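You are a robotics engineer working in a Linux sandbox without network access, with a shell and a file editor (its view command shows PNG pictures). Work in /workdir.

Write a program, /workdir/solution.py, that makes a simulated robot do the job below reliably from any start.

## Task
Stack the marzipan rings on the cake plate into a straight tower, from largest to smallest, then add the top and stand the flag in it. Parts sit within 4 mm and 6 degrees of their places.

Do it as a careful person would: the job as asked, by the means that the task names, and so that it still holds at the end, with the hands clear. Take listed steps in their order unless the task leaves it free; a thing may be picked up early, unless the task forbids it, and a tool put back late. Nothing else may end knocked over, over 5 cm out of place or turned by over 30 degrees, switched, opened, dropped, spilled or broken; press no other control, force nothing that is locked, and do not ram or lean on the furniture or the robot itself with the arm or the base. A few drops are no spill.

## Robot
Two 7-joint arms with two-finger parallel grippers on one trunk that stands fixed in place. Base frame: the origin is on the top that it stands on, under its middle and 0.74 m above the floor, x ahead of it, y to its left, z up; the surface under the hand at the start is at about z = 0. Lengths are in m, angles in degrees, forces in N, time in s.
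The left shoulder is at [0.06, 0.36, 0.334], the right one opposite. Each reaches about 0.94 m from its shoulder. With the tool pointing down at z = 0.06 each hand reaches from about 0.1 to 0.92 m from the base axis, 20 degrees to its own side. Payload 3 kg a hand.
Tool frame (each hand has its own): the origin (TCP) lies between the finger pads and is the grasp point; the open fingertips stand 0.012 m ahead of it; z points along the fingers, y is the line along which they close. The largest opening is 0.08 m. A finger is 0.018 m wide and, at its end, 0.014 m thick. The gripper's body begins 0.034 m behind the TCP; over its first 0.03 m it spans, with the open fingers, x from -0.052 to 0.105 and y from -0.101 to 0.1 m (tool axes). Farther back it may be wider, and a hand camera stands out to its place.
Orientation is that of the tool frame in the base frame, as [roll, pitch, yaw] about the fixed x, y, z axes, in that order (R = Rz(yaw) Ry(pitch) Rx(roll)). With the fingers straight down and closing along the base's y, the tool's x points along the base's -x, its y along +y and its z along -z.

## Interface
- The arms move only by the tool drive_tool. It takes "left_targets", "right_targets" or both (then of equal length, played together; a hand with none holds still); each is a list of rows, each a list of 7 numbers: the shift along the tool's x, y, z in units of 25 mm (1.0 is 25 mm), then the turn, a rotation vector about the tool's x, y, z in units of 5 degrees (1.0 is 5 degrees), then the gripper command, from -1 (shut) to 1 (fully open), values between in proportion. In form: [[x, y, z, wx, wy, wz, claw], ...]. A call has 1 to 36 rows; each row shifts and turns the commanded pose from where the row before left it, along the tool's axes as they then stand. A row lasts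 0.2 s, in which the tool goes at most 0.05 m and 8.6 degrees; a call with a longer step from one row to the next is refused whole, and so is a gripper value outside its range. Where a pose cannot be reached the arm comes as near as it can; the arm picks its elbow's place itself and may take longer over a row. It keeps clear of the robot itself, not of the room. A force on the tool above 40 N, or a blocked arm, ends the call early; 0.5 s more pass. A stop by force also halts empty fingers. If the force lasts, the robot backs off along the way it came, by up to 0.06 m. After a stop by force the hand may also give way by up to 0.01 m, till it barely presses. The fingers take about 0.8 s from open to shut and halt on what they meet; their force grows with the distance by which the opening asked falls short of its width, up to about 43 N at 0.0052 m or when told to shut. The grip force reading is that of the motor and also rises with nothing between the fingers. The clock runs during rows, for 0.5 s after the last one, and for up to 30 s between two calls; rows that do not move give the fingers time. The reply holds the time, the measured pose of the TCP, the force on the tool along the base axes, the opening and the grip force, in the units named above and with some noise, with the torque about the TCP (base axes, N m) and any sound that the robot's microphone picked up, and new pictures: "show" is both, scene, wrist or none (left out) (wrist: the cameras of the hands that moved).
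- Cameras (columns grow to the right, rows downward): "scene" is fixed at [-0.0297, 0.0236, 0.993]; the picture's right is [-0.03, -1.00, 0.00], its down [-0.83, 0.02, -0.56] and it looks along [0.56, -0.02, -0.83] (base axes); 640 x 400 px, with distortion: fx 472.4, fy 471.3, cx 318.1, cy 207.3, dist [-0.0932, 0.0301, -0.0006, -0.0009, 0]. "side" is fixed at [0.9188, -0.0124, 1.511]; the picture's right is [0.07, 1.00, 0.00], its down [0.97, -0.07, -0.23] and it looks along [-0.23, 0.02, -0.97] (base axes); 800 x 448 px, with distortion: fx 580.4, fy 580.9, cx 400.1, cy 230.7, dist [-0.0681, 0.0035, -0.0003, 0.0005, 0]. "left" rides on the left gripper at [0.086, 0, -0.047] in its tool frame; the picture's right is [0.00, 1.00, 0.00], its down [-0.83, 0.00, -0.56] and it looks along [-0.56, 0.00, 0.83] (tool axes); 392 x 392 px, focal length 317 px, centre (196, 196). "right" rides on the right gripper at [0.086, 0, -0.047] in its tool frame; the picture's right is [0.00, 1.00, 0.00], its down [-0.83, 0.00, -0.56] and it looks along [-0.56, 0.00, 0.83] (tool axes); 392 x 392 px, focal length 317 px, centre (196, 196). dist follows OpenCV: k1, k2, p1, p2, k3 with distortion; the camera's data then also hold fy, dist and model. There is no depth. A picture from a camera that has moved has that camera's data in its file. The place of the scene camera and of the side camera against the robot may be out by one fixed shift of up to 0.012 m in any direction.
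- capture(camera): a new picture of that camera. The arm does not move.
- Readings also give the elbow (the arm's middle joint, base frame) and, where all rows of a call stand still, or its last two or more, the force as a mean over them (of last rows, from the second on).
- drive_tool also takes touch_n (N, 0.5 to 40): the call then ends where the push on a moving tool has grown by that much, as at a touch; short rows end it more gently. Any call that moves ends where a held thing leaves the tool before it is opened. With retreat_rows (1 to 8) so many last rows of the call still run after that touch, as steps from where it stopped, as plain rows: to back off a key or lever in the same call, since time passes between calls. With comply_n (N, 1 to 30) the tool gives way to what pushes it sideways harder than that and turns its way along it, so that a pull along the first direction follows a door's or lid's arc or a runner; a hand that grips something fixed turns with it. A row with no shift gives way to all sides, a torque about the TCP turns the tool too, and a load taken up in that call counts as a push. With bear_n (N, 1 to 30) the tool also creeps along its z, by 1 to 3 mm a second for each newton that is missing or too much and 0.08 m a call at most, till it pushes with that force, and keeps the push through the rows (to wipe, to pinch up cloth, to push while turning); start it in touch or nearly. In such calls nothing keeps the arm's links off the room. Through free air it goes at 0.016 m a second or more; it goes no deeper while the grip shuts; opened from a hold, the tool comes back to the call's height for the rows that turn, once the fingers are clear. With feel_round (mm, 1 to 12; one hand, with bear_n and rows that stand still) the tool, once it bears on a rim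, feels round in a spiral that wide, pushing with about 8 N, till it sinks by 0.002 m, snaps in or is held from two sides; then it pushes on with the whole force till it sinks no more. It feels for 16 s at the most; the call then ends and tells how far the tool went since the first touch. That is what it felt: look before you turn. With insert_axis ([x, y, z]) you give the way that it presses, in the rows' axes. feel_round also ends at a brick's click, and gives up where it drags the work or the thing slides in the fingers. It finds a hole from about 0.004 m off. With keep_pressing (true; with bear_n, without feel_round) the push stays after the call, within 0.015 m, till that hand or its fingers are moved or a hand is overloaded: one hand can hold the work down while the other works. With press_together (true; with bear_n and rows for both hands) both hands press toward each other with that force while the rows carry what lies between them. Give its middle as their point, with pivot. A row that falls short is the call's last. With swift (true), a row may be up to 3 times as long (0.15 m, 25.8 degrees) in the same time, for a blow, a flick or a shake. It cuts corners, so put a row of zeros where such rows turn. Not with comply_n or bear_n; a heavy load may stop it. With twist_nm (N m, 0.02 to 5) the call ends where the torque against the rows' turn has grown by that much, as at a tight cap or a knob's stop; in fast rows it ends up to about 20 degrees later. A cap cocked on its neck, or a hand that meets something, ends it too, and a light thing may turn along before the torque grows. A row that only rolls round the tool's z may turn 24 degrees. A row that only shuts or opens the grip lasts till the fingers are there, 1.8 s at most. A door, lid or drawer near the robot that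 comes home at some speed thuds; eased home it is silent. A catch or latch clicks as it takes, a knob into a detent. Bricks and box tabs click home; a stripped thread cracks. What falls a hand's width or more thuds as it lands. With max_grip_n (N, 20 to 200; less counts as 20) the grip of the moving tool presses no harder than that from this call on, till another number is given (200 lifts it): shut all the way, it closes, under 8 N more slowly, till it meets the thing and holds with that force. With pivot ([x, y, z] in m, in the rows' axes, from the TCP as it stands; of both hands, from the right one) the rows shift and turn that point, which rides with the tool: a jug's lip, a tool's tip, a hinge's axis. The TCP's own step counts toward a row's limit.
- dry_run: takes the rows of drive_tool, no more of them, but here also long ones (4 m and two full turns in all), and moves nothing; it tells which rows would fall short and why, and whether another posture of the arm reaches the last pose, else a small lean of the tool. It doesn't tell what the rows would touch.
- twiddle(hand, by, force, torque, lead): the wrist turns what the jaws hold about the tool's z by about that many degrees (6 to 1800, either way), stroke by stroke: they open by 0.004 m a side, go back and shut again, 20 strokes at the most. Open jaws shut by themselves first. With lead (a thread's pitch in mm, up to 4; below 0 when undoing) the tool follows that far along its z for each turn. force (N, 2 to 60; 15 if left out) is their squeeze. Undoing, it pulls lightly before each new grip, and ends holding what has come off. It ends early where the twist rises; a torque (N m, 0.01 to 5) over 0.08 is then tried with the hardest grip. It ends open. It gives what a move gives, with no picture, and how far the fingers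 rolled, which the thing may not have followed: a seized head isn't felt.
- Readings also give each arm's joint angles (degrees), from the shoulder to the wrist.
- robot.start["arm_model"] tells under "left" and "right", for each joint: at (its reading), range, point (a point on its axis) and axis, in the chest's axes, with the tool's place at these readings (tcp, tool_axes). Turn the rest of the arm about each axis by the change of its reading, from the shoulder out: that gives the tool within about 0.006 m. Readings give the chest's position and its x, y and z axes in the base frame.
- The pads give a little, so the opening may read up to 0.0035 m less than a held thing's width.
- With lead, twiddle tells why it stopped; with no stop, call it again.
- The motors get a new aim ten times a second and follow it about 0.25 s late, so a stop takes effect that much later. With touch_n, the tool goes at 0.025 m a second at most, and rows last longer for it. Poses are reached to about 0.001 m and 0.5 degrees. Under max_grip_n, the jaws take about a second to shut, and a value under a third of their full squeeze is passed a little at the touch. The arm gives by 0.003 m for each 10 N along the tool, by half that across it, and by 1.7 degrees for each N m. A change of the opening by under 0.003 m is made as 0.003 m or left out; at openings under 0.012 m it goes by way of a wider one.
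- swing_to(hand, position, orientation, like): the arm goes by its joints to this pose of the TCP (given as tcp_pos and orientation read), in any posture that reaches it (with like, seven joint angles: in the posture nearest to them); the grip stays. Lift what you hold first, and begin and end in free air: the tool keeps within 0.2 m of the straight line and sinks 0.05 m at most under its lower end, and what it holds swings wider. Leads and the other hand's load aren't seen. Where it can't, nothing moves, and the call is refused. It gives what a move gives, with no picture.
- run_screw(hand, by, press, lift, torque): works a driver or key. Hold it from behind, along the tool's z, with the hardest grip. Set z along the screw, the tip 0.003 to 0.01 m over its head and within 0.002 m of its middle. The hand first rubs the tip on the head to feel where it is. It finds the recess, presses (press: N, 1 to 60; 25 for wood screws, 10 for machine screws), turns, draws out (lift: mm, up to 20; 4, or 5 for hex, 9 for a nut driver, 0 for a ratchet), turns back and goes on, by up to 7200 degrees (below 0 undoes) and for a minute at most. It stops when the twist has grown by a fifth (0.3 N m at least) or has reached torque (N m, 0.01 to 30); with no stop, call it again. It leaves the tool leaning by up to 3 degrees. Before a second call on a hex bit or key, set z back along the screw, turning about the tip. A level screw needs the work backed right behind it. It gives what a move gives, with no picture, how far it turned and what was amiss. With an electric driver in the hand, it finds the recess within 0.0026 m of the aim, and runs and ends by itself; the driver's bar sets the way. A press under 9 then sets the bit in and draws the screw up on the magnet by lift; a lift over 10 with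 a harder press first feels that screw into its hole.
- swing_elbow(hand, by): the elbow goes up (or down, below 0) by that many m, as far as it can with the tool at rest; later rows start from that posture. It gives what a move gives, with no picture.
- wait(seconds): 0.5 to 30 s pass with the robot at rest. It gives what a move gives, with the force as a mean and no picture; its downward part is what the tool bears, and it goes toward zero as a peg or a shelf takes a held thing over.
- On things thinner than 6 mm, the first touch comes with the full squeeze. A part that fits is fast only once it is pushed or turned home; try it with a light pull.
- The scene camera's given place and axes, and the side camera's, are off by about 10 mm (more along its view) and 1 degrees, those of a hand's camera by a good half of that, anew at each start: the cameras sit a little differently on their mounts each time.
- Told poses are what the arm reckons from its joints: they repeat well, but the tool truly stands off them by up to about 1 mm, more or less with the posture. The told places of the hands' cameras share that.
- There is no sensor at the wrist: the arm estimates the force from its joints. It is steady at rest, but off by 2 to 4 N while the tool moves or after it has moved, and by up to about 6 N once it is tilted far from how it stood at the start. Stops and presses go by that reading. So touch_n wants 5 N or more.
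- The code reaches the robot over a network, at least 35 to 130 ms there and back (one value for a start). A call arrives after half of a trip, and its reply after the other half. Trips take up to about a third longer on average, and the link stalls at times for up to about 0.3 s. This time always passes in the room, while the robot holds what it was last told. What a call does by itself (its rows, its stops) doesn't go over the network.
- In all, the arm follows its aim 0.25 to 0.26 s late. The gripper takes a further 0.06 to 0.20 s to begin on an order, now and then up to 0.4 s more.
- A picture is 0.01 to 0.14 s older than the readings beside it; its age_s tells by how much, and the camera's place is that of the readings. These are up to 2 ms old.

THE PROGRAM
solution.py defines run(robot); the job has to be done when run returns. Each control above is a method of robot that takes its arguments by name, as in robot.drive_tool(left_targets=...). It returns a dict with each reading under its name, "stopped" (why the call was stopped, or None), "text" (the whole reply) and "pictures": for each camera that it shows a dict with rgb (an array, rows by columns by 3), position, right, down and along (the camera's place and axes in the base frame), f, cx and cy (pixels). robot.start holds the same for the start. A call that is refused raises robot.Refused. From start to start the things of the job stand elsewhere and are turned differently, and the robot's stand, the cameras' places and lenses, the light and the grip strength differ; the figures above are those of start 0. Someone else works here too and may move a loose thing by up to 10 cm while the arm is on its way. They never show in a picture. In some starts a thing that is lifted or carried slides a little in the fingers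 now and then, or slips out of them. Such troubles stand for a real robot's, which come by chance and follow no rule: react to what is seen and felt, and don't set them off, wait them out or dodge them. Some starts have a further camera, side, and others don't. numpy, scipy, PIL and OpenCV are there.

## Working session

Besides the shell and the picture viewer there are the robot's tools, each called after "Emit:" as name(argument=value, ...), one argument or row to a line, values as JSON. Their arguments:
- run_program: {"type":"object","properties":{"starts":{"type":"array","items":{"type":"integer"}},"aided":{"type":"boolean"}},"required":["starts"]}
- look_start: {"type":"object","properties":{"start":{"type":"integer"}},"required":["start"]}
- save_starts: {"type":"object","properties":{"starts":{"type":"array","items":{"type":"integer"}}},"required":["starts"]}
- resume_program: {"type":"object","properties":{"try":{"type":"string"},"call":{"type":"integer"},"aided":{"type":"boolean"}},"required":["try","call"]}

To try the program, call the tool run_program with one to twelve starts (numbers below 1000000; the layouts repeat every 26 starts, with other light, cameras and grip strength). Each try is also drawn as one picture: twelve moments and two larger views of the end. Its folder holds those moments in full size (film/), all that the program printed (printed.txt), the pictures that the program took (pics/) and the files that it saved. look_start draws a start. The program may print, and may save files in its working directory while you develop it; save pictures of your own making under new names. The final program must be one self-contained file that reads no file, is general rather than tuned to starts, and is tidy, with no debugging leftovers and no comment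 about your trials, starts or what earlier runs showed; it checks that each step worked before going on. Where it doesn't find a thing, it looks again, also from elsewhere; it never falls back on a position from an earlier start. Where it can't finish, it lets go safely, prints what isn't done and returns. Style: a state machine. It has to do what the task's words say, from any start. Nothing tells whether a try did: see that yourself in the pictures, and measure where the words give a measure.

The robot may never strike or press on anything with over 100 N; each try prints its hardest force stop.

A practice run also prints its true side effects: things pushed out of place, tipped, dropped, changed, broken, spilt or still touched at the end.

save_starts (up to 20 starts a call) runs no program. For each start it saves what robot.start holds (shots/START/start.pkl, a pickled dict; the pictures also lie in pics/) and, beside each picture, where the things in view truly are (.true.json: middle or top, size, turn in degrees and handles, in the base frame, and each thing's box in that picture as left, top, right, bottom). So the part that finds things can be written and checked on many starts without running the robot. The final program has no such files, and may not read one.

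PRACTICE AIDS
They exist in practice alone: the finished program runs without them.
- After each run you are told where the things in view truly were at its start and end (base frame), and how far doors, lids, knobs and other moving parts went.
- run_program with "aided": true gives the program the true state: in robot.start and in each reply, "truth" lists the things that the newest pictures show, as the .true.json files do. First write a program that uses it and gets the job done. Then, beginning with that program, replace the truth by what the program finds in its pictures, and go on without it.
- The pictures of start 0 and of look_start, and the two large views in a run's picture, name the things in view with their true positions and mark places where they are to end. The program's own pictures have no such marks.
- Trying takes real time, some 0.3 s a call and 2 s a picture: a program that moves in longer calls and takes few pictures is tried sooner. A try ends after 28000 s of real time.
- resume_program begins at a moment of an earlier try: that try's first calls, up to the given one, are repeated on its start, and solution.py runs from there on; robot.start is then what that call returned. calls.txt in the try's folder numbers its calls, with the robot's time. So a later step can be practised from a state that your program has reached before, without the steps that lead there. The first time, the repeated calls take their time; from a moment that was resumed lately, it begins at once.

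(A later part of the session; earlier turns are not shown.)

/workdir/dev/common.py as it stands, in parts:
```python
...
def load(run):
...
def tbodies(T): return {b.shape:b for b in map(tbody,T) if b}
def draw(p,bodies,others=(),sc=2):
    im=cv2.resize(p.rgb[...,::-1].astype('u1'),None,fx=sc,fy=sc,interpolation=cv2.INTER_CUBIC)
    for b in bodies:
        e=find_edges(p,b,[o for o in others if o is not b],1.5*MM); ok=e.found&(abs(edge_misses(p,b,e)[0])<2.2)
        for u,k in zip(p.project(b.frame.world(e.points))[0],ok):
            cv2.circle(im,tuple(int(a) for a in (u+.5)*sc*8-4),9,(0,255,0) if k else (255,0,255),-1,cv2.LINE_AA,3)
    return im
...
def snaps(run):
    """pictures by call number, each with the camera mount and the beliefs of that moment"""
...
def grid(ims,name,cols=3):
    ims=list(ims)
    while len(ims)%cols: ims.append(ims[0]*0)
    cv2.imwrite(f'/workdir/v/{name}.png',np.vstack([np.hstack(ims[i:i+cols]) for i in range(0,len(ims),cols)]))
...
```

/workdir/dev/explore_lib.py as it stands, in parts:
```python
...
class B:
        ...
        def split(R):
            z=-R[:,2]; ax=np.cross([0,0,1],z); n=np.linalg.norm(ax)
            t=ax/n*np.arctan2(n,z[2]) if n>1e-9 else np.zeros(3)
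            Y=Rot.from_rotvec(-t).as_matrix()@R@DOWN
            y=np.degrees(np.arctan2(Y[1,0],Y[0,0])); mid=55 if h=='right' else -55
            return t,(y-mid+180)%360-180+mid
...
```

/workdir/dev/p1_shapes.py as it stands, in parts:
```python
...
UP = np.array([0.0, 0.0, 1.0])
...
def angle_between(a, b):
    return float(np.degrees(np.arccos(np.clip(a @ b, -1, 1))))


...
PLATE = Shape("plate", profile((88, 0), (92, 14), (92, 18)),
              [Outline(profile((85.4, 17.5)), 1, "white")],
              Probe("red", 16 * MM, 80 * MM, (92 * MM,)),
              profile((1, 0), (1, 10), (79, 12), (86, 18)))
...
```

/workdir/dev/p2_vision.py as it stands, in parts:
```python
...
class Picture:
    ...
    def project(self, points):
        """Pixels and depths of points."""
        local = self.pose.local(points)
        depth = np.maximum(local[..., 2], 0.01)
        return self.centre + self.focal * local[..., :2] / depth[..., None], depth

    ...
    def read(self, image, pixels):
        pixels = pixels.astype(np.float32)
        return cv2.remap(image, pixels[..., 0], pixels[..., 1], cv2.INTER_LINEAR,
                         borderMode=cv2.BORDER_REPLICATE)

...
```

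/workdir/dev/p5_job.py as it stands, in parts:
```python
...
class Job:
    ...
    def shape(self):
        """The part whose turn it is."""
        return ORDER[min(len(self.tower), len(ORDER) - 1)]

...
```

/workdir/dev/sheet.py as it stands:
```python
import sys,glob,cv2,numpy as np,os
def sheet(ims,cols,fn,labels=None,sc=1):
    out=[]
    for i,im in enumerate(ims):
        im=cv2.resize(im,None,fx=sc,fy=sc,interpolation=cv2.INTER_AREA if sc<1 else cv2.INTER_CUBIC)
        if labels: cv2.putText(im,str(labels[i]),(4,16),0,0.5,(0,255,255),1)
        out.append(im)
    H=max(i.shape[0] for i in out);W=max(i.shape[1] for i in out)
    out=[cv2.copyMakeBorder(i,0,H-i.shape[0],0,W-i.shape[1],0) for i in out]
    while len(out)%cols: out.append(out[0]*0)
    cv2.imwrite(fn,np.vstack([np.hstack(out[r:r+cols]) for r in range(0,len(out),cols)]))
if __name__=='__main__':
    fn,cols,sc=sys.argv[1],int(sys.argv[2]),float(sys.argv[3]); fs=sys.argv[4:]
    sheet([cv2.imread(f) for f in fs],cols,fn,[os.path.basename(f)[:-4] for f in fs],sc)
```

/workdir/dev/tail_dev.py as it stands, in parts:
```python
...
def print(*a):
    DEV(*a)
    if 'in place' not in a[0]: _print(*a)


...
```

Emit:
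run_program(
  starts=[0,4,12,24,28,29,31,33],
  aided=true,
)

```text
start 0: the program ran to its end; ended at 157 s after 57 calls; force stops 0; side effects: none; picture: runs/019_start0/film.png
truly, at the start (base frame, m): blue-rimmed cake plate middle [0.465, -0.006, 0.02], turned 90.0 degrees; marzipan ring middle [0.384, -0.417, 0.018], turned 97.0 degrees; marzipan ring middle [0.42, 0.179, 0.02], turned 90.0 degrees; marzipan ring middle [0.649, -0.418, 0.018], turned 159.0 degrees; marzipan ring middle [0.337, 0.388, 0.018], turned 23.0 degrees; marzipan ring middle [0.399, -0.197, 0.02], turned -11.0 degrees; marzipan ring middle [0.541, 0.434, 0.017], turned -63.0 degrees; marzipan ring middle [0.517, -0.171, 0.02], turned -93.0 degrees; marzipan ring middle [0.586, 0.223, 0.02], turned 90.0 degrees; marzipan ring middle [0.659, -0.161, 0.02], turned -85.0 degrees; marzipan ring middle [0.675, 0.15, 0.02], turned 128.0 degrees; marzipan top middle [0.657, -0.069, 0.024], turned -156.0 degrees; cake flag middle [0.635, 0.064, 0.064], turned 90.0 degrees; cake board middle [0.51, -0.006, 0.013], turned 90.0 degrees
truly, at the end (base frame, m): blue-rimmed cake plate middle [0.465, -0.006, 0.02], turned 90.0 degrees; marzipan ring middle [0.465, -0.007, 0.031], turned 101.0 degrees; marzipan ring middle [0.464, -0.006, 0.048], turned 114.0 degrees; marzipan ring middle [0.465, -0.007, 0.065], turned 164.0 degrees; marzipan ring middle [0.337, 0.389, 0.017], turned 23.0 degrees; marzipan ring middle [0.399, -0.197, 0.02], turned -11.0 degrees; marzipan ring middle [0.541, 0.434, 0.017], turned -63.0 degrees; marzipan ring middle [0.517, -0.171, 0.02], turned -93.0 degrees; marzipan ring middle [0.586, 0.223, 0.02], turned 90.0 degrees; marzipan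 ring middle [0.659, -0.161, 0.02], turned -85.0 degrees; marzipan ring middle [0.675, 0.15, 0.02], turned 128.0 degrees; marzipan top middle [0.657, -0.069, 0.024], turned -156.0 degrees; cake flag middle [0.635, 0.064, 0.064], turned 90.0 degrees
115 mm ring: there is no room to take it
115 mm ring: there is no room to take it
115 mm ring: there is no room to take it
115 mm ring: there is no room to take it
115 mm ring: there is no room to take it
115 mm ring: there is no room to take it
115 mm ring: there is no room to take it
Not done: 115 mm ring, 105 mm ring, 95 mm ring, 85 mm ring, 75 mm ring, 65 mm ring, 55 mm ring, top, flag

start 4: the program ran to its end; ended at 405 s after 165 calls; force stops 0; side effects: none; picture: runs/019_start4/film.png
truly, at the start (base frame, m): blue-rimmed cake plate middle [0.524, 0.01, 0.02], turned 90.0 degrees; marzipan ring middle [0.476, -0.418, 0.02], turned -18.0 degrees; marzipan ring middle [0.489, 0.206, 0.02], turned 2.0 degrees; marzipan ring middle [0.687, -0.423, 0.019], turned -126.0 degrees; marzipan ring middle [0.418, 0.408, 0.019], turned 85.0 degrees; marzipan ring middle [0.465, -0.219, 0.02], turned -82.0 degrees; marzipan ring middle [0.593, 0.36, 0.02], turned -162.0 degrees; marzipan ring middle [0.61, -0.178, 0.02], turned -57.0 degrees; marzipan ring middle [0.695, 0.24, 0.02], turned 7.0 degrees; marzipan ring middle [0.746, -0.206, 0.018], turned -27.0 degrees; marzipan ring middle [0.713, 0.0, 0.02], turned -20.0 degrees; marzipan top middle [0.733, -0.075, 0.024], turned -73.0 degrees; cake flag middle [0.694, 0.082, 0.064], turned 90.0 degrees; cake board middle [0.569, 0.01, 0.013], turned 90.0 degrees; ring cake leaflet middle [0.245, 0.055, 0.133], turned 95.0 degrees
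truly, at the end (base frame, m): blue-rimmed cake plate middle [0.524, 0.01, 0.02], turned 90.0 degrees; marzipan ring middle [0.524, 0.009, 0.031], turned -17.0 degrees; marzipan ring middle [0.524, 0.009, 0.048], turned 16.0 degrees; marzipan ring middle [0.525, 0.01, 0.065], turned -120.0 degrees; marzipan ring middle [0.524, 0.011, 0.082], turned 103.0 degrees; marzipan ring middle [0.525, 0.01, 0.099], turned -82.0 degrees; marzipan ring middle [0.525, 0.01, 0.116], turned -166.0 degrees; marzipan ring middle [0.525, 0.009, 0.133], turned -59.0 degrees; marzipan ring middle [0.525, 0.009, 0.15], turned 8.0 degrees; marzipan ring middle [0.526, 0.009, 0.167], turned -26.0 degrees; marzipan ring middle [0.525, 0.01, 0.184], turned -19.0 degrees; marzipan top middle [0.525, 0.009, 0.205], turned -67.0 degrees; cake flag middle [0.527, 0.033, 0.248], turned 85.0 degrees
The tower is complete.

start 12: the program ran to its end; ended at 203 s after 68 calls; force stops 0; side effects: none; picture: runs/019_start12/film.png
truly, at the start (base frame, m): blue-rimmed cake plate middle [0.624, 0.017, 0.02], turned 89.0 degrees; marzipan ring middle [0.516, -0.342, 0.02], turned -84.0 degrees; marzipan ring middle [0.581, 0.202, 0.02], turned 89.0 degrees; marzipan ring middle [0.757, -0.389, 0.02], turned -99.0 degrees; marzipan ring middle [0.579, 0.409, 0.02], turned 7.0 degrees; marzipan ring middle [0.657, -0.183, 0.02], turned 104.0 degrees; marzipan ring middle [0.832, 0.423, 0.018], turned -83.0 degrees; marzipan ring middle [0.796, -0.216, 0.02], turned 73.0 degrees; marzipan ring middle [0.747, 0.245, 0.02], turned 89.0 degrees; marzipan ring middle [0.793, -0.11, 0.02], turned 89.0 degrees; marzipan ring middle [0.732, 0.462, 0.015], turned -100.0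 degrees; marzipan top middle [0.812, -0.032, 0.024], turned 143.0 degrees; cake flag middle [0.795, 0.086, 0.064], turned 89.0 degrees; ring cake leaflet middle [0.333, 0.067, 0.133], turned 79.0 degrees; cake board middle [0.669, 0.016, 0.013], turned 89.0 degrees
truly, at the end (base frame, m): blue-rimmed cake plate middle [0.624, 0.017, 0.02], turned 89.0 degrees; marzipan ring middle [0.624, 0.017, 0.031], turned -79.0 degrees; marzipan ring middle [0.625, 0.016, 0.048], turned 104.0 degrees; marzipan ring middle [0.624, 0.018, 0.065], turned -103.0 degrees; marzipan ring middle [0.624, 0.016, 0.082], turned 3.0 degrees; marzipan ring middle [0.657, -0.183, 0.02], turned 104.0 degrees; marzipan ring middle [0.832, 0.423, 0.018], turned -83.0 degrees; marzipan ring middle [0.796, -0.216, 0.02], turned 73.0 degrees; marzipan ring middle [0.747, 0.245, 0.02], turned 89.0 degrees; marzipan ring middle [0.793, -0.11, 0.02], turned 89.0 degrees; marzipan ring middle [0.732, 0.462, 0.015], turned -100.0 degrees; marzipan top middle [0.812, -0.032, 0.024], turned 143.0 degrees; cake flag middle [0.795, 0.086, 0.064], turned 89.0 degrees
105 mm ring: there is no room to take it
105 mm ring: there is no room to take it
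105 mm ring: there is no room to take it
105 mm ring: there is no room to take it
105 mm ring: there is no room to take it
105 mm ring: there is no room to take it
105 mm ring: there is no room to take it
Not done: 105 mm ring, 95 mm ring, 85 mm ring, 75 mm ring, 65 mm ring, 55 mm ring, top, flag

start 24: the program ran to its end; ended at 408 s after 165 calls; force stops 0; side effects: none; picture: runs/019_start24/film.png
truly, at the start (base frame, m): blue-rimmed cake plate middle [0.471, 0.015, 0.02], turned 90.0 degrees; marzipan ring middle [0.445, -0.401, 0.02], turned 176.0 degrees; marzipan ring middle [0.426, 0.2, 0.02], turned 90.0 degrees; marzipan ring middle [0.633, -0.396, 0.02], turned -114.0 degrees; marzipan ring middle [0.326, 0.39, 0.016], turned -81.0 degrees; marzipan ring middle [0.448, -0.16, 0.02], turned -72.0 degrees; marzipan ring middle [0.592, 0.447, 0.019], turned 153.0 degrees; marzipan ring middle [0.595, -0.24, 0.02], turned -2.0 degrees; marzipan ring middle [0.589, 0.212, 0.02], turned 176.0 degrees; marzipan ring middle [0.671, -0.086, 0.02], turned 123.0 degrees; marzipan ring middle [0.684, 0.209, 0.02], turned -128.0 degrees; marzipan top middle [0.618, 0.002, 0.024], turned -85.0 degrees; cake flag middle [0.641, 0.085, 0.064], turned 90.0 degrees; cake board middle [0.516, 0.015, 0.013], turned 90.0 degrees
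truly, at the end (base frame, m): blue-rimmed cake plate middle [0.471, 0.015, 0.02], turned 90.0 degrees; marzipan ring middle [0.471, 0.014, 0.031], turned 176.0 degrees; marzipan ring middle [0.471, 0.015, 0.048], turned 104.0 degrees; marzipan ring middle [0.471, 0.015, 0.065], turned -109.0 degrees; marzipan ring middle [0.471, 0.013, 0.082], turned -79.0 degrees; marzipan ring middle [0.472, 0.015, 0.099], turned -68.0 degrees; marzipan ring middle [0.471, 0.015, 0.116], turned 147.0 degrees; marzipan ring middle [0.472, 0.015, 0.133], turned -2.0 degrees; marzipan ring middle [0.472, 0.015, 0.15], turned 175.0 degrees; marzipan ring middle [0.472, 0.015, 0.167], turned 130.0 degrees; marzipan ring middle [0.472, 0.014, 0.184], turned -130.0 degrees; marzipan top middle [0.471, 0.014, 0.205], turned -96.0 degrees; cake flag middle [0.473, 0.038, 0.248], turned 85.0 degrees
truly, parts that move: settle lid turns from 0 (shut) to 97 (open) degrees: -0 at the start, -0 to -0 on the way, -0 at the end
The tower is complete.

start 28: the program ran to its end; ended at 410 s after 169 calls; force stops 0; side effects: none; picture: runs/019_start28/film.png
truly, at the start (base frame, m): blue-rimmed cake plate middle [0.479, -0.021, 0.02], turned 90.0 degrees; marzipan ring middle [0.39, -0.403, 0.02], turned 104.0 degrees; marzipan ring middle [0.435, 0.164, 0.02], turned 90.0 degrees; marzipan ring middle [0.642, -0.45, 0.02], turned 106.0 degrees; marzipan ring middle [0.494, 0.415, 0.018], turned -136.0 degrees; marzipan ring middle [0.429, -0.233, 0.02], turned -16.0 degrees; marzipan ring middle [0.648, 0.363, 0.02], turned -9.0 degrees; marzipan ring middle [0.6, -0.245, 0.02], turned -2.0 degrees; marzipan ring middle [0.576, 0.229, 0.02], turned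 -178.0 degrees; marzipan ring middle [0.648, -0.147, 0.02], turned 90.0 degrees; marzipan ring middle [0.679, 0.151, 0.02], turned -18.0 degrees; marzipan top middle [0.591, 0.107, 0.024], turned 83.0 degrees; cake flag middle [0.65, 0.049, 0.064], turned 90.0 degrees; cake board middle [0.524, -0.021, 0.013], turned 90.0 degrees; ring cake leaflet middle [0.228, -0.038, 0.133], turned 87.0 degrees
truly, at the end (base frame, m): blue-rimmed cake plate middle [0.479, -0.021, 0.02], turned 90.0 degrees; marzipan ring middle [0.477, -0.021, 0.031], turned 104.0 degrees; marzipan ring middle [0.48, -0.021, 0.048], turned 115.0 degrees; marzipan ring middle [0.48, -0.021, 0.065], turned 110.0 degrees; marzipan ring middle [0.48, -0.021, 0.082], turned -140.0 degrees; marzipan ring middle [0.48, -0.021, 0.099], turned -14.0 degrees; marzipan ring middle [0.48, -0.02, 0.116], turned -13.0 degrees; marzipan ring middle [0.48, -0.023, 0.133], turned -1.0 degrees; marzipan ring middle [0.48, -0.023, 0.15], turned 179.0 degrees; marzipan ring middle [0.48, -0.021, 0.167], turned 90.0 degrees; marzipan ring middle [0.48, -0.021, 0.184], turned -23.0 degrees; marzipan top middle [0.481, -0.02, 0.205], turned 88.0 degrees; cake flag middle [0.483, 0.003, 0.248], turned 84.0 degrees
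85 mm ring: the two views of it disagree
The tower is complete.

start 29: the program ran to its end; ended at 498 s after 185 calls; force stops 0; side effects: none; picture: runs/019_start29/film.png
truly, at the start (base frame, m): blue-rimmed cake plate middle [0.471, 0.07, 0.02], turned 90.0 degrees; marzipan ring middle [0.471, -0.343, 0.02], turned -168.0 degrees; marzipan ring middle [0.427, 0.256, 0.02], turned 90.0 degrees; marzipan ring middle [0.645, -0.296, 0.02], turned 7.0 degrees; marzipan ring middle [0.368, 0.415, 0.02], turned -162.0 degrees; marzipan ring middle [0.416, -0.109, 0.02], turned 90.0 degrees; marzipan ring middle [0.602, 0.493, 0.02], turned 180.0 degrees; marzipan ring middle [0.571, -0.135, 0.02], turned 90.0 degrees; marzipan ring middle [0.592, 0.3, 0.02], turned 90.0 degrees; marzipan ring middle [0.677, -0.137, 0.02], turned -18.0 degrees; marzipan ring middle [0.576, 0.212, 0.02], turned 23.0 degrees; marzipan top middle [0.641, 0.072, 0.024], turned 156.0 degrees; cake flag middle [0.641, 0.141, 0.064], turned 90.0 degrees; cake board middle [0.516, 0.07, 0.013], turned 90.0 degrees
truly, at the end (base frame, m): blue-rimmed cake plate middle [0.471, 0.07, 0.02], turned 90.0 degrees; marzipan ring middle [0.471, 0.069, 0.031], turned -163.0 degrees; marzipan ring middle [0.471, 0.07, 0.048], turned 95.0 degrees; marzipan ring middle [0.472, 0.07, 0.065], turned 18.0 degrees; marzipan ring middle [0.472, 0.071, 0.082], turned -162.0 degrees; marzipan ring middle [0.473, 0.071, 0.099], turned 86.0 degrees; marzipan ring middle [0.471, 0.072, 0.116], turned 179.0 degrees; marzipan ring middle [0.473, 0.07, 0.133], turned 96.0 degrees; marzipan ring middle [0.472, 0.07, 0.15], turned 82.0 degrees; marzipan ring middle [0.471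, 0.07, 0.167], turned -18.0 degrees; marzipan ring middle [0.472, 0.072, 0.184], turned 17.0 degrees; marzipan top middle [0.471, 0.071, 0.205], turned 157.0 degrees; cake flag middle [0.641, 0.141, 0.064], turned 90.0 degrees
truly, parts that move: gift tray left inner wall turns from 90 (shut) to 0 (open) degrees: -0 at the start, -0 to -0 on the way, -0 at the end; settle lid turns from 0 (shut) to 97 (open) degrees: -0 at the start, -0 to -0 on the way, -0 at the end
flag: it is no longer where it was
Not done: flag
the flag was not found

start 31: the program ran to its end; ended at 244 s after 92 calls; force stops 0; side effects: none; picture: runs/019_start31/film.png
truly, at the start (base frame, m): blue-rimmed cake plate middle [0.47, -0.041, 0.02], turned 89.0 degrees; marzipan ring middle [0.378, -0.42, 0.02], turned -97.0 degrees; marzipan ring middle [0.427, 0.144, 0.02], turned 89.0 degrees; marzipan ring middle [0.609, -0.409, 0.02], turned -106.0 degrees; marzipan ring middle [0.334, 0.316, 0.017], turned -124.0 degrees; marzipan ring middle [0.412, -0.22, 0.02], turned 89.0 degrees; marzipan ring middle [0.637, 0.372, 0.02], turned -30.0 degrees; marzipan ring middle [0.567, -0.248, 0.02], turned 89.0 degrees; marzipan ring middle [0.554, 0.195, 0.02], turned -1.0 degrees; marzipan ring middle [0.676, -0.178, 0.02], turned -133.0 degrees; marzipan ring middle [0.695, 0.186, 0.017], turned 158.0 degrees; marzipan top middle [0.532, -0.169, 0.024], turned 175.0 degrees; cake flag middle [0.64, 0.028, 0.064], turned 89.0 degrees; cake board middle [0.515, -0.042, 0.013], turned 89.0 degrees; ring cake leaflet middle [0.189, -0.018, 0.133], turned 97.0 degrees
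truly, at the end (base frame, m): blue-rimmed cake plate middle [0.47, -0.041, 0.02], turned 89.0 degrees; marzipan ring middle [0.469, -0.042, 0.031], turned -97.0 degrees; marzipan ring middle [0.47, -0.042, 0.048], turned 74.0 degrees; marzipan ring middle [0.469, -0.042, 0.065], turned -100.0 degrees; marzipan ring middle [0.47, -0.04, 0.082], turned -117.0 degrees; marzipan ring middle [0.47, -0.042, 0.099], turned 90.0 degrees; marzipan ring middle [0.637, 0.372, 0.02], turned -30.0 degrees; marzipan ring middle [0.567, -0.248, 0.02], turned 89.0 degrees; marzipan ring middle [0.554, 0.195, 0.02], turned -1.0 degrees; marzipan ring middle [0.676, -0.178, 0.02], turned -133.0 degrees; marzipan ring middle [0.695, 0.186, 0.017], turned 158.0 degrees; marzipan top middle [0.532, -0.169, 0.024], turned 175.0 degrees; cake flag middle [0.64, 0.028, 0.064], turned 89.0 degrees
truly, parts that move: settle lid turns from 0 (shut) to 97 (open) degrees: -0 at the start, -0 to -0 on the way, -0 at the end
115 mm ring: 3.8 mm and 0.2 degrees off
95 mm ring: there is no room to take it
95 mm ring: there is no room to take it
95 mm ring: there is no room to take it
95 mm ring: there is no room to take it
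95 mm ring: there is no room to take it
95 mm ring: there is no room to take it
95 mm ring: there is no room to take it
Not done: 95 mm ring, 85 mm ring, 75 mm ring, 65 mm ring, 55 mm ring, top, flag

start 33: the program ran to its end; ended at 431 s after 175 calls; force stops 0; side effects: none; picture: runs/019_start33/film.png
truly, at the start (base frame, m): blue-rimmed cake plate middle [0.47, 0.037, 0.02], turned 90.0 degrees; marzipan ring middle [0.454, -0.348, 0.02], turned -129.0 degrees; marzipan ring middle [0.425, 0.222, 0.02], turned 90.0 degrees; marzipan ring middle [0.656, -0.376, 0.018], turned -25.0 degrees; marzipan ring middle [0.4, 0.446, 0.02], turned 143.0 degrees; marzipan ring middle [0.418, -0.151, 0.02], turned -169.0 degrees; marzipan ring middle [0.579, 0.472, 0.018], turned -65.0 degrees; marzipan ring middle [0.571, -0.168, 0.02], turned 90.0 degrees; marzipan ring middle [0.652, 0.303, 0.02], turned -99.0 degrees; marzipan ring middle [0.641, -0.087, 0.02], turned 90.0 degrees; marzipan ring middle [0.625, 0.173, 0.02], turned 90.0 degrees; marzipan top middle [0.683, -0.164, 0.024], turned -176.0 degrees; cake flag middle [0.64, 0.109, 0.064], turned 90.0 degrees; cake board middle [0.515, 0.037, 0.013], turned 90.0 degrees; ring cake leaflet middle [0.203, 0.005, 0.133], turned 96.0 degrees
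truly, at the end (base frame, m): blue-rimmed cake plate middle [0.47, 0.037, 0.02], turned 90.0 degrees; marzipan ring middle [0.47, 0.038, 0.031], turned -123.0 degrees; marzipan ring middle [0.472, 0.036, 0.048], turned 108.0 degrees; marzipan ring middle [0.47, 0.039, 0.065], turned -14.0 degrees; marzipan ring middle [0.471, 0.037, 0.082], turned 143.0 degrees; marzipan ring middle [0.471, 0.037, 0.099], turned -163.0 degrees; marzipan ring middle [0.471, 0.037, 0.116], turned -75.0 degrees; marzipan ring middle [0.472, 0.038, 0.133], turned 95.0 degrees; marzipan ring middle [0.471, 0.038, 0.15], turned -110.0 degrees; marzipan ring middle [0.471, 0.037, 0.167], turned 93.0 degrees; marzipan ring middle [0.471, 0.037, 0.184], turned 91.0 degrees; marzipan top middle [0.471, 0.036, 0.205], turned -176.0 degrees; cake flag middle [0.474, 0.06, 0.248], turned 83.0 degrees
145 mm ring: it is not between the fingers
The tower is complete.
```

```bash
cd /workdir; cat > /tmp/bel.py <<'E'
import sys; sys.path.insert(0,'/workdir/dev')
exec(open('/workdir/dev/common.py').read())
run,n=sys.argv[1],int(sys.argv[2])
st,log=pickle.load(open(f'/workdir/runs/{run}/log.pkl','rb'))
T={}
for t,r in log[:n]: T.update({b.shape.name:b for b in tbodies(r.get('truth') or []).values()})
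print(run,log[n][0])
for nm,a,b in log[n][1]['snap']['bodies']:
    e=(a-T[nm].pos)*1000 if nm in T else np.zeros(3)
    if len(sys.argv)>3 or np.abs(e).max()>2.5 or 'flag' in nm: print(' ',nm,a*1000,'tilt',round(angle_between(b,UP),1),'err',e, T[nm].ttilt if nm in T else '')
print('  known',len(log[n][1]['snap']['bodies']))
E
for a in "019_start0 56" "019_start12 67" "019_start31 91" "019_start29 156"; do python3 /tmp/bel.py $a; done; tail -5 runs/019_start0/dev.txt | cut -c1-200;  grep -n "flag" runs/019_start29/dev.txt | cut -c1-150 | head -8
```

```text
019_start0 finish/rest_hands/use/travel 115 mm ring
  flag holder [635.53  43.91  11.11] tilt 0.1 err [0. 0. 0.] 
  flag [635.53  43.91  11.11] tilt 0.0 err [ 0.53 -0.09  0.11] 1
  115 mm ring [338.25 390.43   2.47] tilt 7.7 err [ 1.25  1.43 -6.03] 9
  95 mm ring [543.14 434.55   3.67] tilt 10.4 err [ 2.14  0.55 -4.83] 11
  known 14
019_start12 finish/rest_hands/use/travel 105 mm ring
  flag holder [795.03  65.04  11.15] tilt 0.1 err [0. 0. 0.] 
  flag [795.03  65.04  11.15] tilt 0.0 err [ 0.38 -0.97  0.15] 1
  65 mm ring [832.91 407.24  11.84] tilt 9.2 err [ 39.91 517.24   0.34] 0
  95 mm ring [ 641.9  -204.01   26.17] tilt 1.4 err [-190.1  -627.01   16.67] 12
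  55 mm ring [734.57 458.39   6.29] tilt 19.0 err [ 2.57 -3.61 -0.21] 15
  known 13
019_start31 finish/rest_hands/use/travel 95 mm ring
  flag holder [640.8    7.21  11.1 ] tilt 0.1 err [0. 0. 0.] 
  flag [640.8    7.21  11.1 ] tilt 0.0 err [ 1.15 -0.79  0.1 ] 1
  95 mm ring [634.5  369.59   2.38] tilt 1.2 err [-2.5  -2.41 -9.12] 0
  55 mm ring [696.58 192.05   6.48] tilt 19.3 err [ 1.58  6.05 -2.02] 19
  known 14
019_start29 search/lookouts/look/travel flag
  flag holder [658.48 133.21  11.23] tilt 0.1 err [0. 0. 0.] 
  known 13
115 mm ring: there is no room to take it
   [57] t=157.1 cpu=0.3 finish/rest_hands/use/travel 115 mm ring r 14 p=[0.6581, -0.4606, 0.3345] o=[-179.9, -0.2, 179.8] F=[0.6, 0.3, 0.1] gap=0.08 0.0 q=[6, 10, -17, 105, 3, 65, -12] 
Not done: 115 mm ring, 105 mm ring, 95 mm ring, 85 mm ring, 75 mm ring, 65 mm ring, 55 mm ring, top, flag
left mount [  3.8  -2.2 -10.6]
right mount [ -2.2   3.8 -13.7]
189:   [154] t=370.8 cpu=0.6 inspect/look/travel flag l 9 p=[0.6384, 0.1672, 0.2004] o=[179.8, 0.0, 120.3] F=[-0.4, -0.8, 0.4] gap=0.0798 0.1 q=[38, 2
190:flag: it is no longer where it was
191:   [155] t=373.1 cpu=0.4 recover flag l 6 p=[0.6385, 0.1674, 0.2401] o=[179.7, 0.0, 120.3] F=[-1.5, 0.1, -0.2] gap=0.0798 0.0 q=[38, 17, -21, 112,
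192:   [156] t=376.4 cpu=0.1 search/lookouts/look/travel flag l 13 p=[0.5879, 0.1332, 0.278] o=[-180.0, -10.2, 179.8] F=[-2.2, -1.1, 0.3] gap=0.0798 0
193:   [157] t=379.1 cpu=0.5 search/lookouts/look/travel flag l 8 p=[0.5301, 0.2188, 0.452] o=[-179.8, -22.0, -180.0] F=[-2.7, -1.5, 0.6] gap=0.0798 0
194:   [158] t=382.1 cpu=0.4 search/lookouts/look/use/travel flag l 10 p=[0.6593, 0.4609, 0.3343] o=[180.0, -0.2, 180.0] F=[-0.7, -2.0, 0.5] gap=0.079
195:   [159] t=384.8 cpu=0.1 search/lookouts/look/travel flag r 10 p=[0.5302, -0.2189, 0.4542] o=[-179.9, -22.0, -179.9] F=[1.0, -1.0, -0.1] gap=0.079
196:   [160] t=387.5 cpu=0.1 search/lookouts/look/use/travel flag r 10 p=[0.6591, -0.4603, 0.3339] o=[179.8, -0.2, -180.0] F=[2.1, -0.9, -0.1] gap=0.0
```

```bash
cd /workdir; cat > /tmp/hist.py <<'E'
import sys; sys.path.insert(0,'/workdir/dev')
exec(open('/workdir/dev/common.py').read())
for run in sys.argv[1:]:
    st,log=pickle.load(open(f'/workdir/runs/{run}/log.pkl','rb'))
    T={b.shape.name:b for b in tbodies(st['truth']).values()}; prev={}
    print(run)
    for k,(t,r) in enumerate(log):
        B={nm:(a,b) for nm,a,b in r['snap']['bodies']}
        for nm in T:
            if nm=='flag' or (r['snap']['load'] and r['snap']['load'][0]==nm) or 'put' in t: continue
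            e=(B[nm][0]-T[nm].pos)*1000 if nm in B else None
            s='none' if e is None else 'ok' if np.abs(e).max()<4 else f'{np.round(e)} tilt {angle_between(B[nm][1],UP):.0f}/{T[nm].ttilt}'
            if s!=prev.get(nm,'none') and (s!='ok' or nm in prev and prev[nm] not in('none',)) : print('  after',k,log[k-1][0],':',nm,s)
            prev[nm]=s
        T.update({b.shape.name:b for b in tbodies(r.get('truth') or []).values()})
E
python3 /tmp/hist.py 019_start{0,12,31,4,24,28,29,33}
```

```text
019_start0
  after 2 find_plate/lookouts/look/travel 145 mm ring : plate [10. -2.  0.] tilt 0/0
  after 7 calibrate/look/travel 145 mm ring : plate ok
  after 28 search/lookouts/look/travel 135 mm ring : 115 mm ring [ 1.  1. -6.] tilt 8/9
  after 28 search/lookouts/look/travel 135 mm ring : 95 mm ring [ 2.  1. -5.] tilt 10/11
019_start12
  after 6 calibrate/look/travel 145 mm ring : 65 mm ring [ 43. 520.   2.] tilt 16/0
  after 12 calibrate/look/travel 145 mm ring : 65 mm ring [ 40. 517.   0.] tilt 9/0
  after 13 inspect/look/travel 145 mm ring : 95 mm ring [-190. -627.   17.] tilt 1/12
019_start31
  after 2 find_plate/lookouts/look/travel 145 mm ring : plate [-11.   1.   0.] tilt 0/0
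  after 6 calibrate/look/travel 145 mm ring : plate ok
  after 6 calibrate/look/travel 145 mm ring : 95 mm ring [ 3.  1. -9.] tilt 1/0
  after 12 calibrate/look/travel 145 mm ring : 95 mm ring [-3. -2. -9.] tilt 1/0
  after 12 calibrate/look/travel 145 mm ring : 55 mm ring [ 2.  6. -2.] tilt 19/19
019_start4
  after 2 find_plate/lookouts/look/travel 145 mm ring : plate [-6. 13.  0.] tilt 0/0
  after 6 calibrate/look/travel 145 mm ring : plate ok
  after 12 calibrate/look/travel 145 mm ring : 125 mm ring [ 3. -1. -5.] tilt 9/10
  after 13 inspect/look/travel 145 mm ring : 125 mm ring [ 5.  3. -3.] tilt 11/10
  after 26 inspect/look/travel 135 mm ring : plate [1. 5. 0.] tilt 0/0
  after 26 inspect/look/travel 135 mm ring : 145 mm ring [ 1.  5. -0.] tilt 0/0
  after 36 set_down/put/let_go 135 mm ring : plate ok
  after 36 set_down/put/let_go 135 mm ring : 145 mm ring ok
  after 39 inspect/look/travel 125 mm ring : 125 mm ring ok
019_start24
  after 2 find_plate/lookouts/look/travel 145 mm ring : plate [ 6. 13.  0.] tilt 0/0
  after 6 calibrate/look/travel 145 mm ring : plate ok
  after 6 calibrate/look/travel 145 mm ring : 95 mm ring [ 1.  0. -5.] tilt 13/13
  after 26 inspect/look/travel 135 mm ring : plate [3. 4. 0.] tilt 0/0
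  after 26 inspect/look/travel 135 mm ring : 145 mm ring [ 4.  5. -1.] tilt 0/0
  after 36 set_down/put/let_go 135 mm ring : plate ok
  after 36 set_down/put/let_go 135 mm ring : 145 mm ring ok
  after 78 inspect/look/travel 95 mm ring : 95 mm ring ok
019_start28
  after 2 find_plate/lookouts/look/travel 145 mm ring : plate [ 8. -4.  0.] tilt 0/0
  after 6 calibrate/look/travel 145 mm ring : plate ok
  after 6 calibrate/look/travel 145 mm ring : 115 mm ring [ 1.  1. -7.] tilt 8/10
  after 12 calibrate/look/travel 145 mm ring : 95 mm ring [ 7. 11. -0.] tilt 0/0
  after 12 calibrate/look/travel 145 mm ring : 75 mm ring [ 2.  5. -0.] tilt 0/0
  after 12 calibrate/look/travel 145 mm ring : 55 mm ring [ 6.  6. -1.] tilt 0/0
  after 52 inspect/look/travel 115 mm ring : 115 mm ring ok
  after 52 inspect/look/travel 115 mm ring : 95 mm ring ok
  after 52 inspect/look/travel 115 mm ring : 75 mm ring ok
  after 92 inspect/travel 85 mm ring : 85 mm ring [ 56. -30.  -1.] tilt 0/0
  after 94 inspect/look/travel 85 mm ring : 85 mm ring ok
  after 107 inspect/look/travel 75 mm ring : 55 mm ring ok
019_start29
  after 26 inspect/look/travel 135 mm ring : plate [4. 5. 0.] tilt 0/0
  after 26 inspect/look/travel 135 mm ring : 145 mm ring [ 4.  5. -1.] tilt 0/0
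  after 36 set_down/put/let_go 135 mm ring : plate ok
  after 36 set_down/put/let_go 135 mm ring : 145 mm ring ok
  after 104 inspect/look/travel 75 mm ring : top [ -7. -10.  -1.] tilt 17/0
  after 130 inspect/look/travel 55 mm ring : top ok
019_start33
  after 2 find_plate/lookouts/look/travel 145 mm ring : plate [ 5. -3.  0.] tilt 0/0
  after 6 calibrate/look/travel 145 mm ring : plate ok
  after 6 calibrate/look/travel 145 mm ring : 95 mm ring [ 1.  1. -6.] tilt 12/12
  after 43 search/lookouts/look/travel 125 mm ring : 95 mm ring [ 1.  1. -5.] tilt 12/12
  after 45 search/lookouts/look/travel 125 mm ring : 125 mm ring [ 5.  1. -7.] tilt 7/9
  after 46 inspect/look/travel 125 mm ring : 125 mm ring ok
  after 85 inspect/look/travel 95 mm ring : 95 mm ring ok
```

```bash
cd /workdir; cat > /tmp/v.py <<'E'
import sys; sys.path.insert(0,'/workdir/dev')
exec(open('/workdir/dev/common.py').read())
ims=[]
for a in sys.argv[2:]:
    run,ns=a.split(':'); S=snaps(run)
    for n in map(int,ns.split(',')):
        p=S[n]; B=list(p.after.values())
        im=draw(p,B,[b for b in B if b.shape is not PLATE],2)[::1]
        for b in B:
            u=p.project(b.middle)[0]*2
            cv2.putText(im,b.shape.name.split()[0],(int(u[0])-12,int(u[1])+4),0,.45,(0,255,255),1,cv2.LINE_AA)
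        cv2.putText(im,f'{run} {n} {p.tag}',(5,15),0,.5,(0,0,255),1,cv2.LINE_AA)
        ims.append(cv2.resize(im,(660,660),interpolation=cv2.INTER_AREA))
grid(ims,sys.argv[1],min(3,len(ims)))
E
python3 /tmp/v.py a 019_start12:6,13 019_start29:26,6 019_start28:12 019_start31:6
```

```text
(no output)
```

View /workdir/v/a.png

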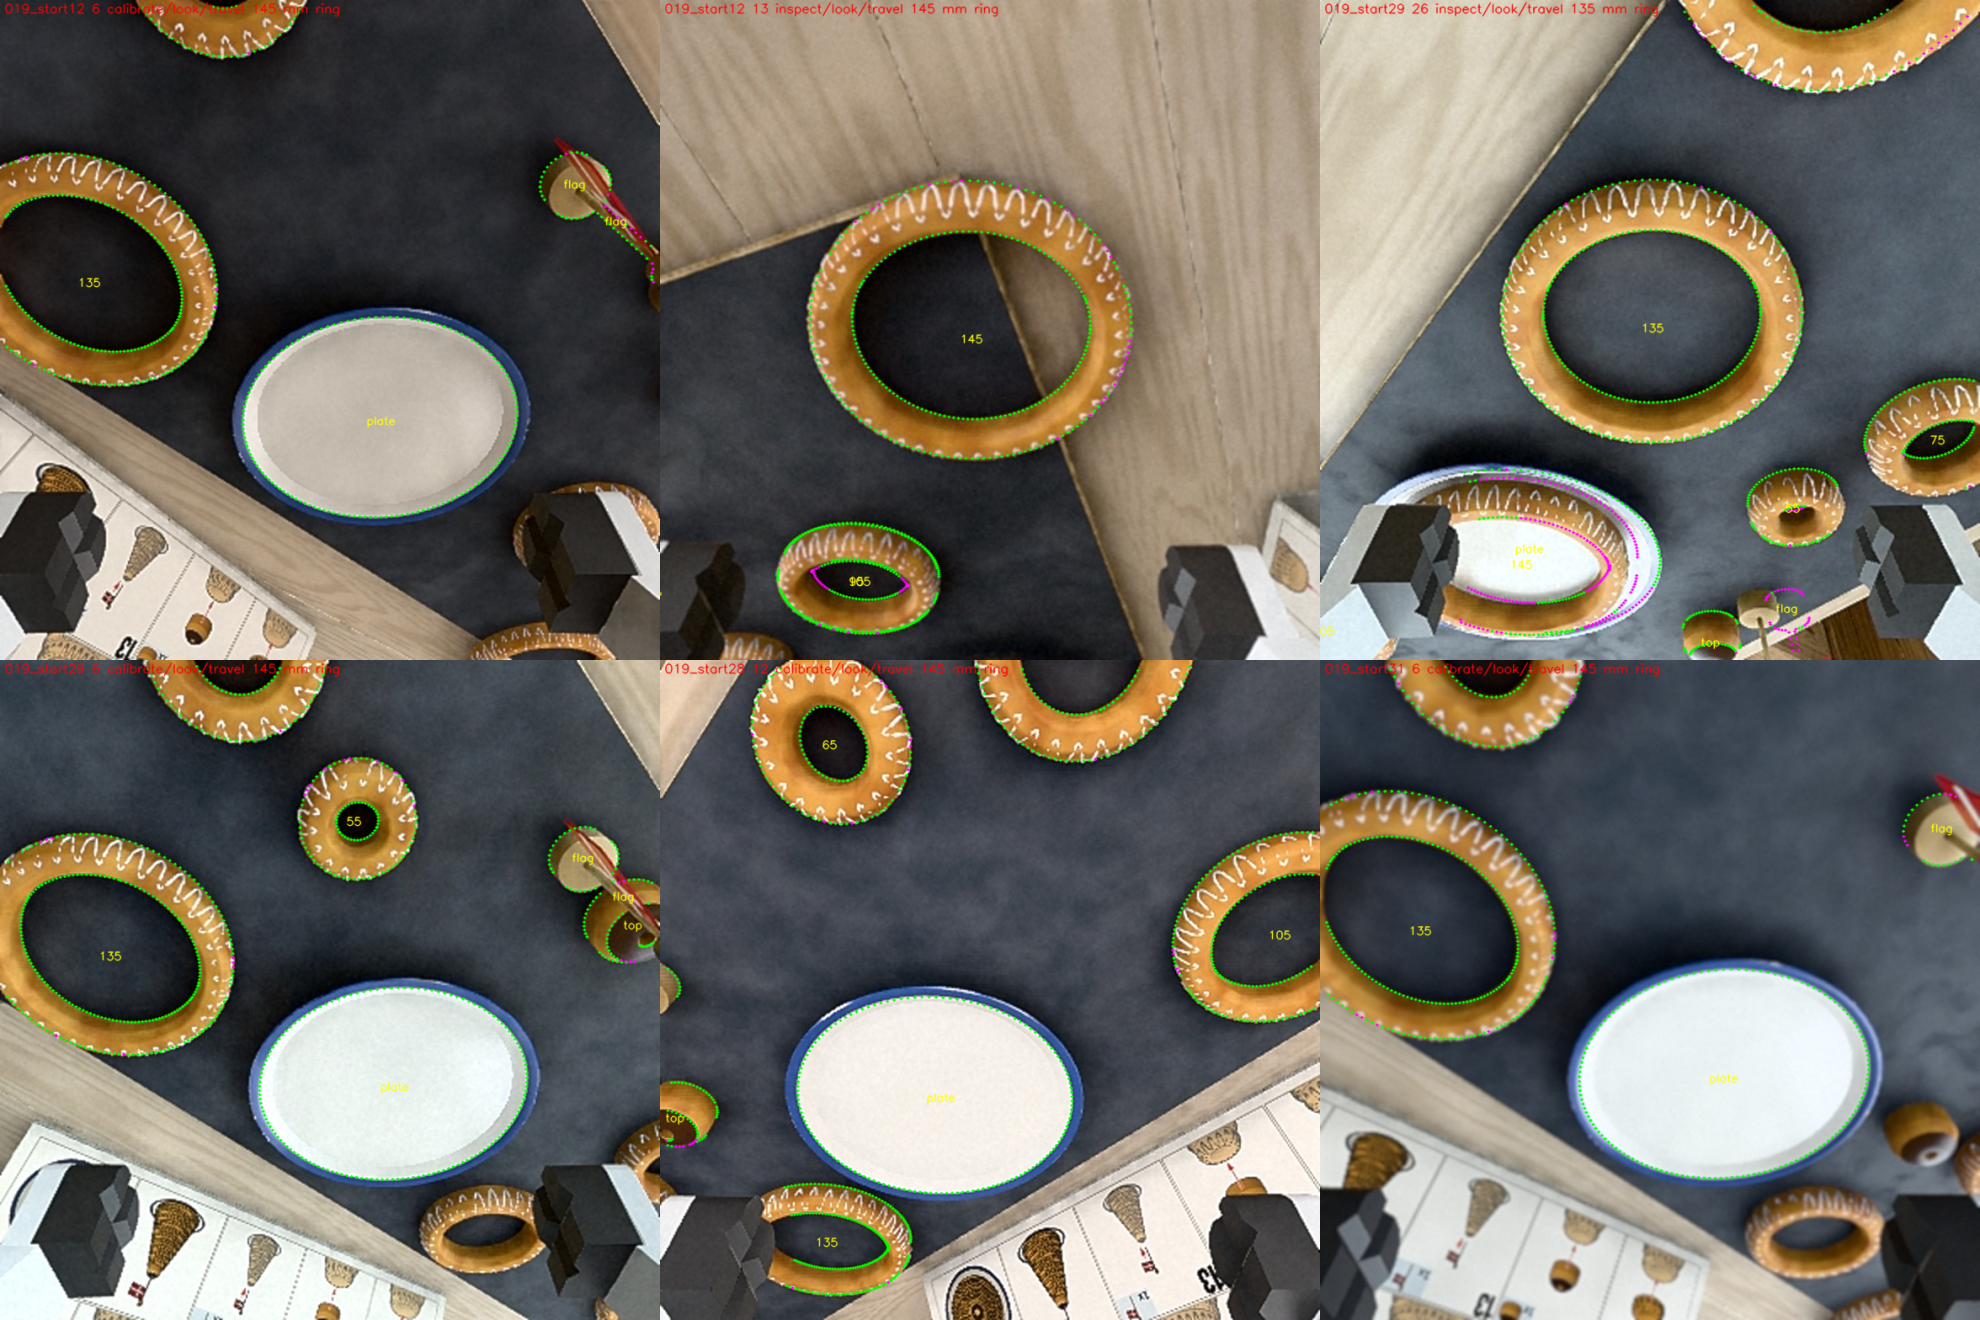

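```bash
cd /workdir; grep -B4 -A3 "not between" runs/019_start33/dev.txt | sed 's/ q=\[[^]]*\]//; s/cpu=[0-9.]* //' | cut -c1-250; echo; grep -B14 -A1 "3.8 mm" runs/019_start31/dev.txt | sed 's/ q=\[[^]]*\]//; s/cpu=[0-9.]* //; s/stopped in row.*now/STOP/' | cut -c1-230; grep -h "imprint" runs/019*/dev.txt | awk '{print $2}' | sort -n | head -12 | tr '\n' ' '; grep -h MOVED runs/019*/dev.txt | grep -v "flag" | sed 's/ p=.*MOVED/ MOVED/' | cut -c1-160
```

```text
   [13] t=65.0 inspect/look/travel 145 mm ring r 16 p=[0.4162, -0.38, 0.173] o=[-180.0, 0.3, -140.0] F=[-0.4, 1.7, 1.7] gap=0.0801 0.1 
   [14] t=67.5 inspect/travel 145 mm ring r 6 p=[0.4939, -0.3967, 0.0734] o=[-179.8, 0.1, -140.0] F=[-0.8, 1.3, 0.2] gap=0.0342 0.1 
   [15] t=70.5 grasp 145 mm ring r 11 p=[0.4943, -0.3966, 0.0285] o=[-179.9, 0.2, -140.0] F=[-0.1, 1.7, 2.1] gap=0.0342 0.1 
share at grip 0.05 0.2857142857142857
145 mm ring: it is not between the fingers
   [16] t=72.3 recover 145 mm ring r 6 p=[0.4938, -0.3966, 0.0686] o=[-179.8, 0.2, -140.0] F=[1.5, 1.5, 0.3] gap=0.0342 0.1 
   [17] t=74.3 inspect/look/travel 145 mm ring r 6 p=[0.414, -0.3793, 0.1729] o=[180.0, 0.0, -140.1] F=[0.6, 0.8, 0.7] gap=0.0795 0.0 
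   [18] t=76.7 inspect/travel 145 mm ring r 6 p=[0.4941, -0.3962, 0.0731] o=[-179.8, -0.1, -140.0] F=[0.6, 0.5, 0.9] gap=0.0342 0.1 

   [53] t=159.2 inspect/travel 115 mm ring l 6 p=[0.3736, 0.2969, 0.0742] o=[172.7, 16.0, 47.6] F=[1.4, -1.1, -1.3] gap=0.0402 0.1 
   [54] t=162.3 grasp 115 mm ring l 11 p=[0.369, 0.2856, 0.0322] o=[172.7, 15.5, 47.7] F=[0.6, -0.2, -0.8] gap=0.035 0.0 
share at grip 0.8627450980392157 0.36428571428571427
   [55] t=164.4 grasp 115 mm ring l 3 p=[0.3689, 0.2856, 0.0321] o=[172.7, 15.4, 47.7] F=[0.5, -0.4, -0.6] gap=0.0169 6.8  MOVED 115 mm ring [0.334 0.316 0.017]->[0.332 0.314 0.017] tilt 9
   [57] t=166.2 grasp 115 mm ring l 5 p=[0.3637, 0.2854, 0.0663] o=[172.7, 15.5, 47.7] F=[1.7, 0.3, -1.9] gap=0.0169 7.8  held true [  0.7 -48.    9.7] tilt 9 est [  3.2 -48.    8.3]
   [58] t=172.6 carry/travel 115 mm ring l 28 p=[0.5108, -0.0648, 0.1476] o=[179.8, 21.2, 60.0] F=[0.9, -1.9, -2.3] gap=0.0168 7.2  held true [  0.3 -47.5  10. ] tilt 0 est [  3.2 -48.    8.3]
imprint 0.989 [-0.1  0.   0.1] [-0.2 -0.1  0.1]
   [59] t=174.6 set_down/put 115 mm ring l 6 p=[0.5106, -0.0656, 0.1016] o=[-179.8, 21.1, 60.1] F=[0.9, -0.7, -0.6] gap=0.0168 7.0  held true [  1.1 -47.7  10. ] tilt 0 est [  3.2 -48.    8.6]
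imprint 0.986 [-0.1  0.   0.1] [-0.3 -0.1  0.1]
   [60] t=176.1 set_down/put/shift_load 115 mm ring l 4 p=[0.511, -0.066, 0.0904] o=[-179.8, 21.1, 60.1] F=[2.6, -2.4, 0.6] gap=0.0169 7.0 STOP li held true [  0.  -47.7   9.2] tilt 0 est [  3.2 -48.    8.6]
   [61] t=177.4 set_down/put/let_go 115 mm ring l 3 p=[0.511, -0.066, 0.0904] o=[-179.8, 21.1, 60.1] F=[2.5, -2.7, 0.4] gap=0.0299 0.1 
   [62] t=179.0 set_down/put/let_go 115 mm ring l 5 p=[0.5174, -0.0554, 0.1231] o=[-179.8, 21.1, 60.1] F=[1.4, -0.5, -2.7] gap=0.0299 0.0 
   [63] t=180.9 verify/look/travel 115 mm ring l 6 p=[0.4846, -0.0154, 0.206] o=[-179.9, 0.0, 60.1] F=[4.3, -0.6, -1.3] gap=0.08 0.0 
   [64] t=184.6 verify/look/travel 115 mm ring l 14 p=[0.446, -0.0216, 0.2058] o=[179.9, 0.2, 140.1] F=[1.4, -1.6, -0.7] gap=0.08 0.1 
115 mm ring: 3.8 mm and 0.2 degrees off
   [65] t=189.5 inspect/look/use/travel 115 mm ring l 16 p=[0.6604, 0.4598, 0.3335] o=[-179.9, -0.2, 179.8] F=[1.6, -1.7, -1.3] gap=0.08 0.1 
0.892 0.909 0.915 0.921 0.926 0.932 0.932 0.935 0.942 0.946 0.948 0.949    [24] t=84.4 cpu=0.0 set_down/put/let_go 145 mm ring r 3 MOVED 145 mm ring [ 0.465 -0.006  0.036]->[ 0.465 -0.007  0.031] tilt 0
   [23] t=88.2 cpu=0.0 set_down/put/let_go 145 mm ring r 3 MOVED 145 mm ring [0.624 0.017 0.035]->[0.624 0.017 0.031] tilt 0
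   [22] t=80.2 cpu=0.0 set_down/put/let_go 145 mm ring r 3 MOVED 145 mm ring [0.471 0.015 0.034]->[0.471 0.014 0.031] tilt 0
   [22] t=79.3 cpu=0.0 set_down/put/let_go 145 mm ring r 3 MOVED 145 mm ring [ 0.477 -0.021  0.034]->[ 0.477 -0.021  0.031] tilt 0
   [92] t=235.5 cpu=0.5 inspect/travel 85 mm ring r 5 MOVED 85 mm ring [ 0.6   -0.245  0.02 ]->[ 0.543 -0.216  0.02 ] tilt 0
   [22] t=85.8 cpu=0.0 set_down/put/let_go 145 mm ring r 3 MOVED 145 mm ring [ 0.469 -0.042  0.035]->[ 0.469 -0.042  0.031] tilt 0
   [55] t=164.4 cpu=0.0 grasp 115 mm ring l 3 MOVED 115 mm ring [0.334 0.316 0.017]->[0.332 0.314 0.017] tilt 9
   [61] t=174.7 cpu=0.2 grasp 115 mm ring l 11 MOVED side [ 0.425  0.323 -0.357]->[ 0.5    0.323 -0.357] tilt 0
   [62] t=176.3 cpu=0.0 grasp 115 mm ring l 3 MOVED side [ 0.425  0.323 -0.357]->[ 0.5    0.323 -0.357] tilt 0
   [64] t=178.0 cpu=0.1 grasp 115 mm ring l 5 MOVED side [ 0.5    0.323 -0.357]->[ 0.425  0.323 -0.357] tilt 0
   [87] t=232.8 cpu=0.2 grasp 95 mm ring l 11 MOVED side [ 0.5    0.323 -0.357]->[ 0.425  0.323 -0.357] tilt 0
   [88] t=234.2 cpu=0.0 grasp 95 mm ring l 3 MOVED side [ 0.5    0.323 -0.357]->[ 0.425  0.323 -0.357] tilt 0
   [90] t=235.9 cpu=0.1 grasp 95 mm ring l 5 MOVED side [ 0.425  0.323 -0.357]->[ 0.5    0.323 -0.357] tilt 0
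   [22] t=80.6 cpu=0.0 set_down/put/let_go 145 mm ring r 3 MOVED 145 mm ring [0.524 0.009 0.034]->[0.524 0.009 0.031] tilt 0
```

```bash
cd /workdir; grep -h "share at grip" runs/019*/dev.txt | awk '{printf "%.2f\n",$4}' | sort -n | head -14 | tr '\n' ' '; python3 /tmp/v.py a 019_start33:14,15,19
```

```text
0.05 0.30 0.49 0.58 0.58 0.60 0.64 0.66 0.67 0.69 0.70 0.71 0.72 0.73 
```

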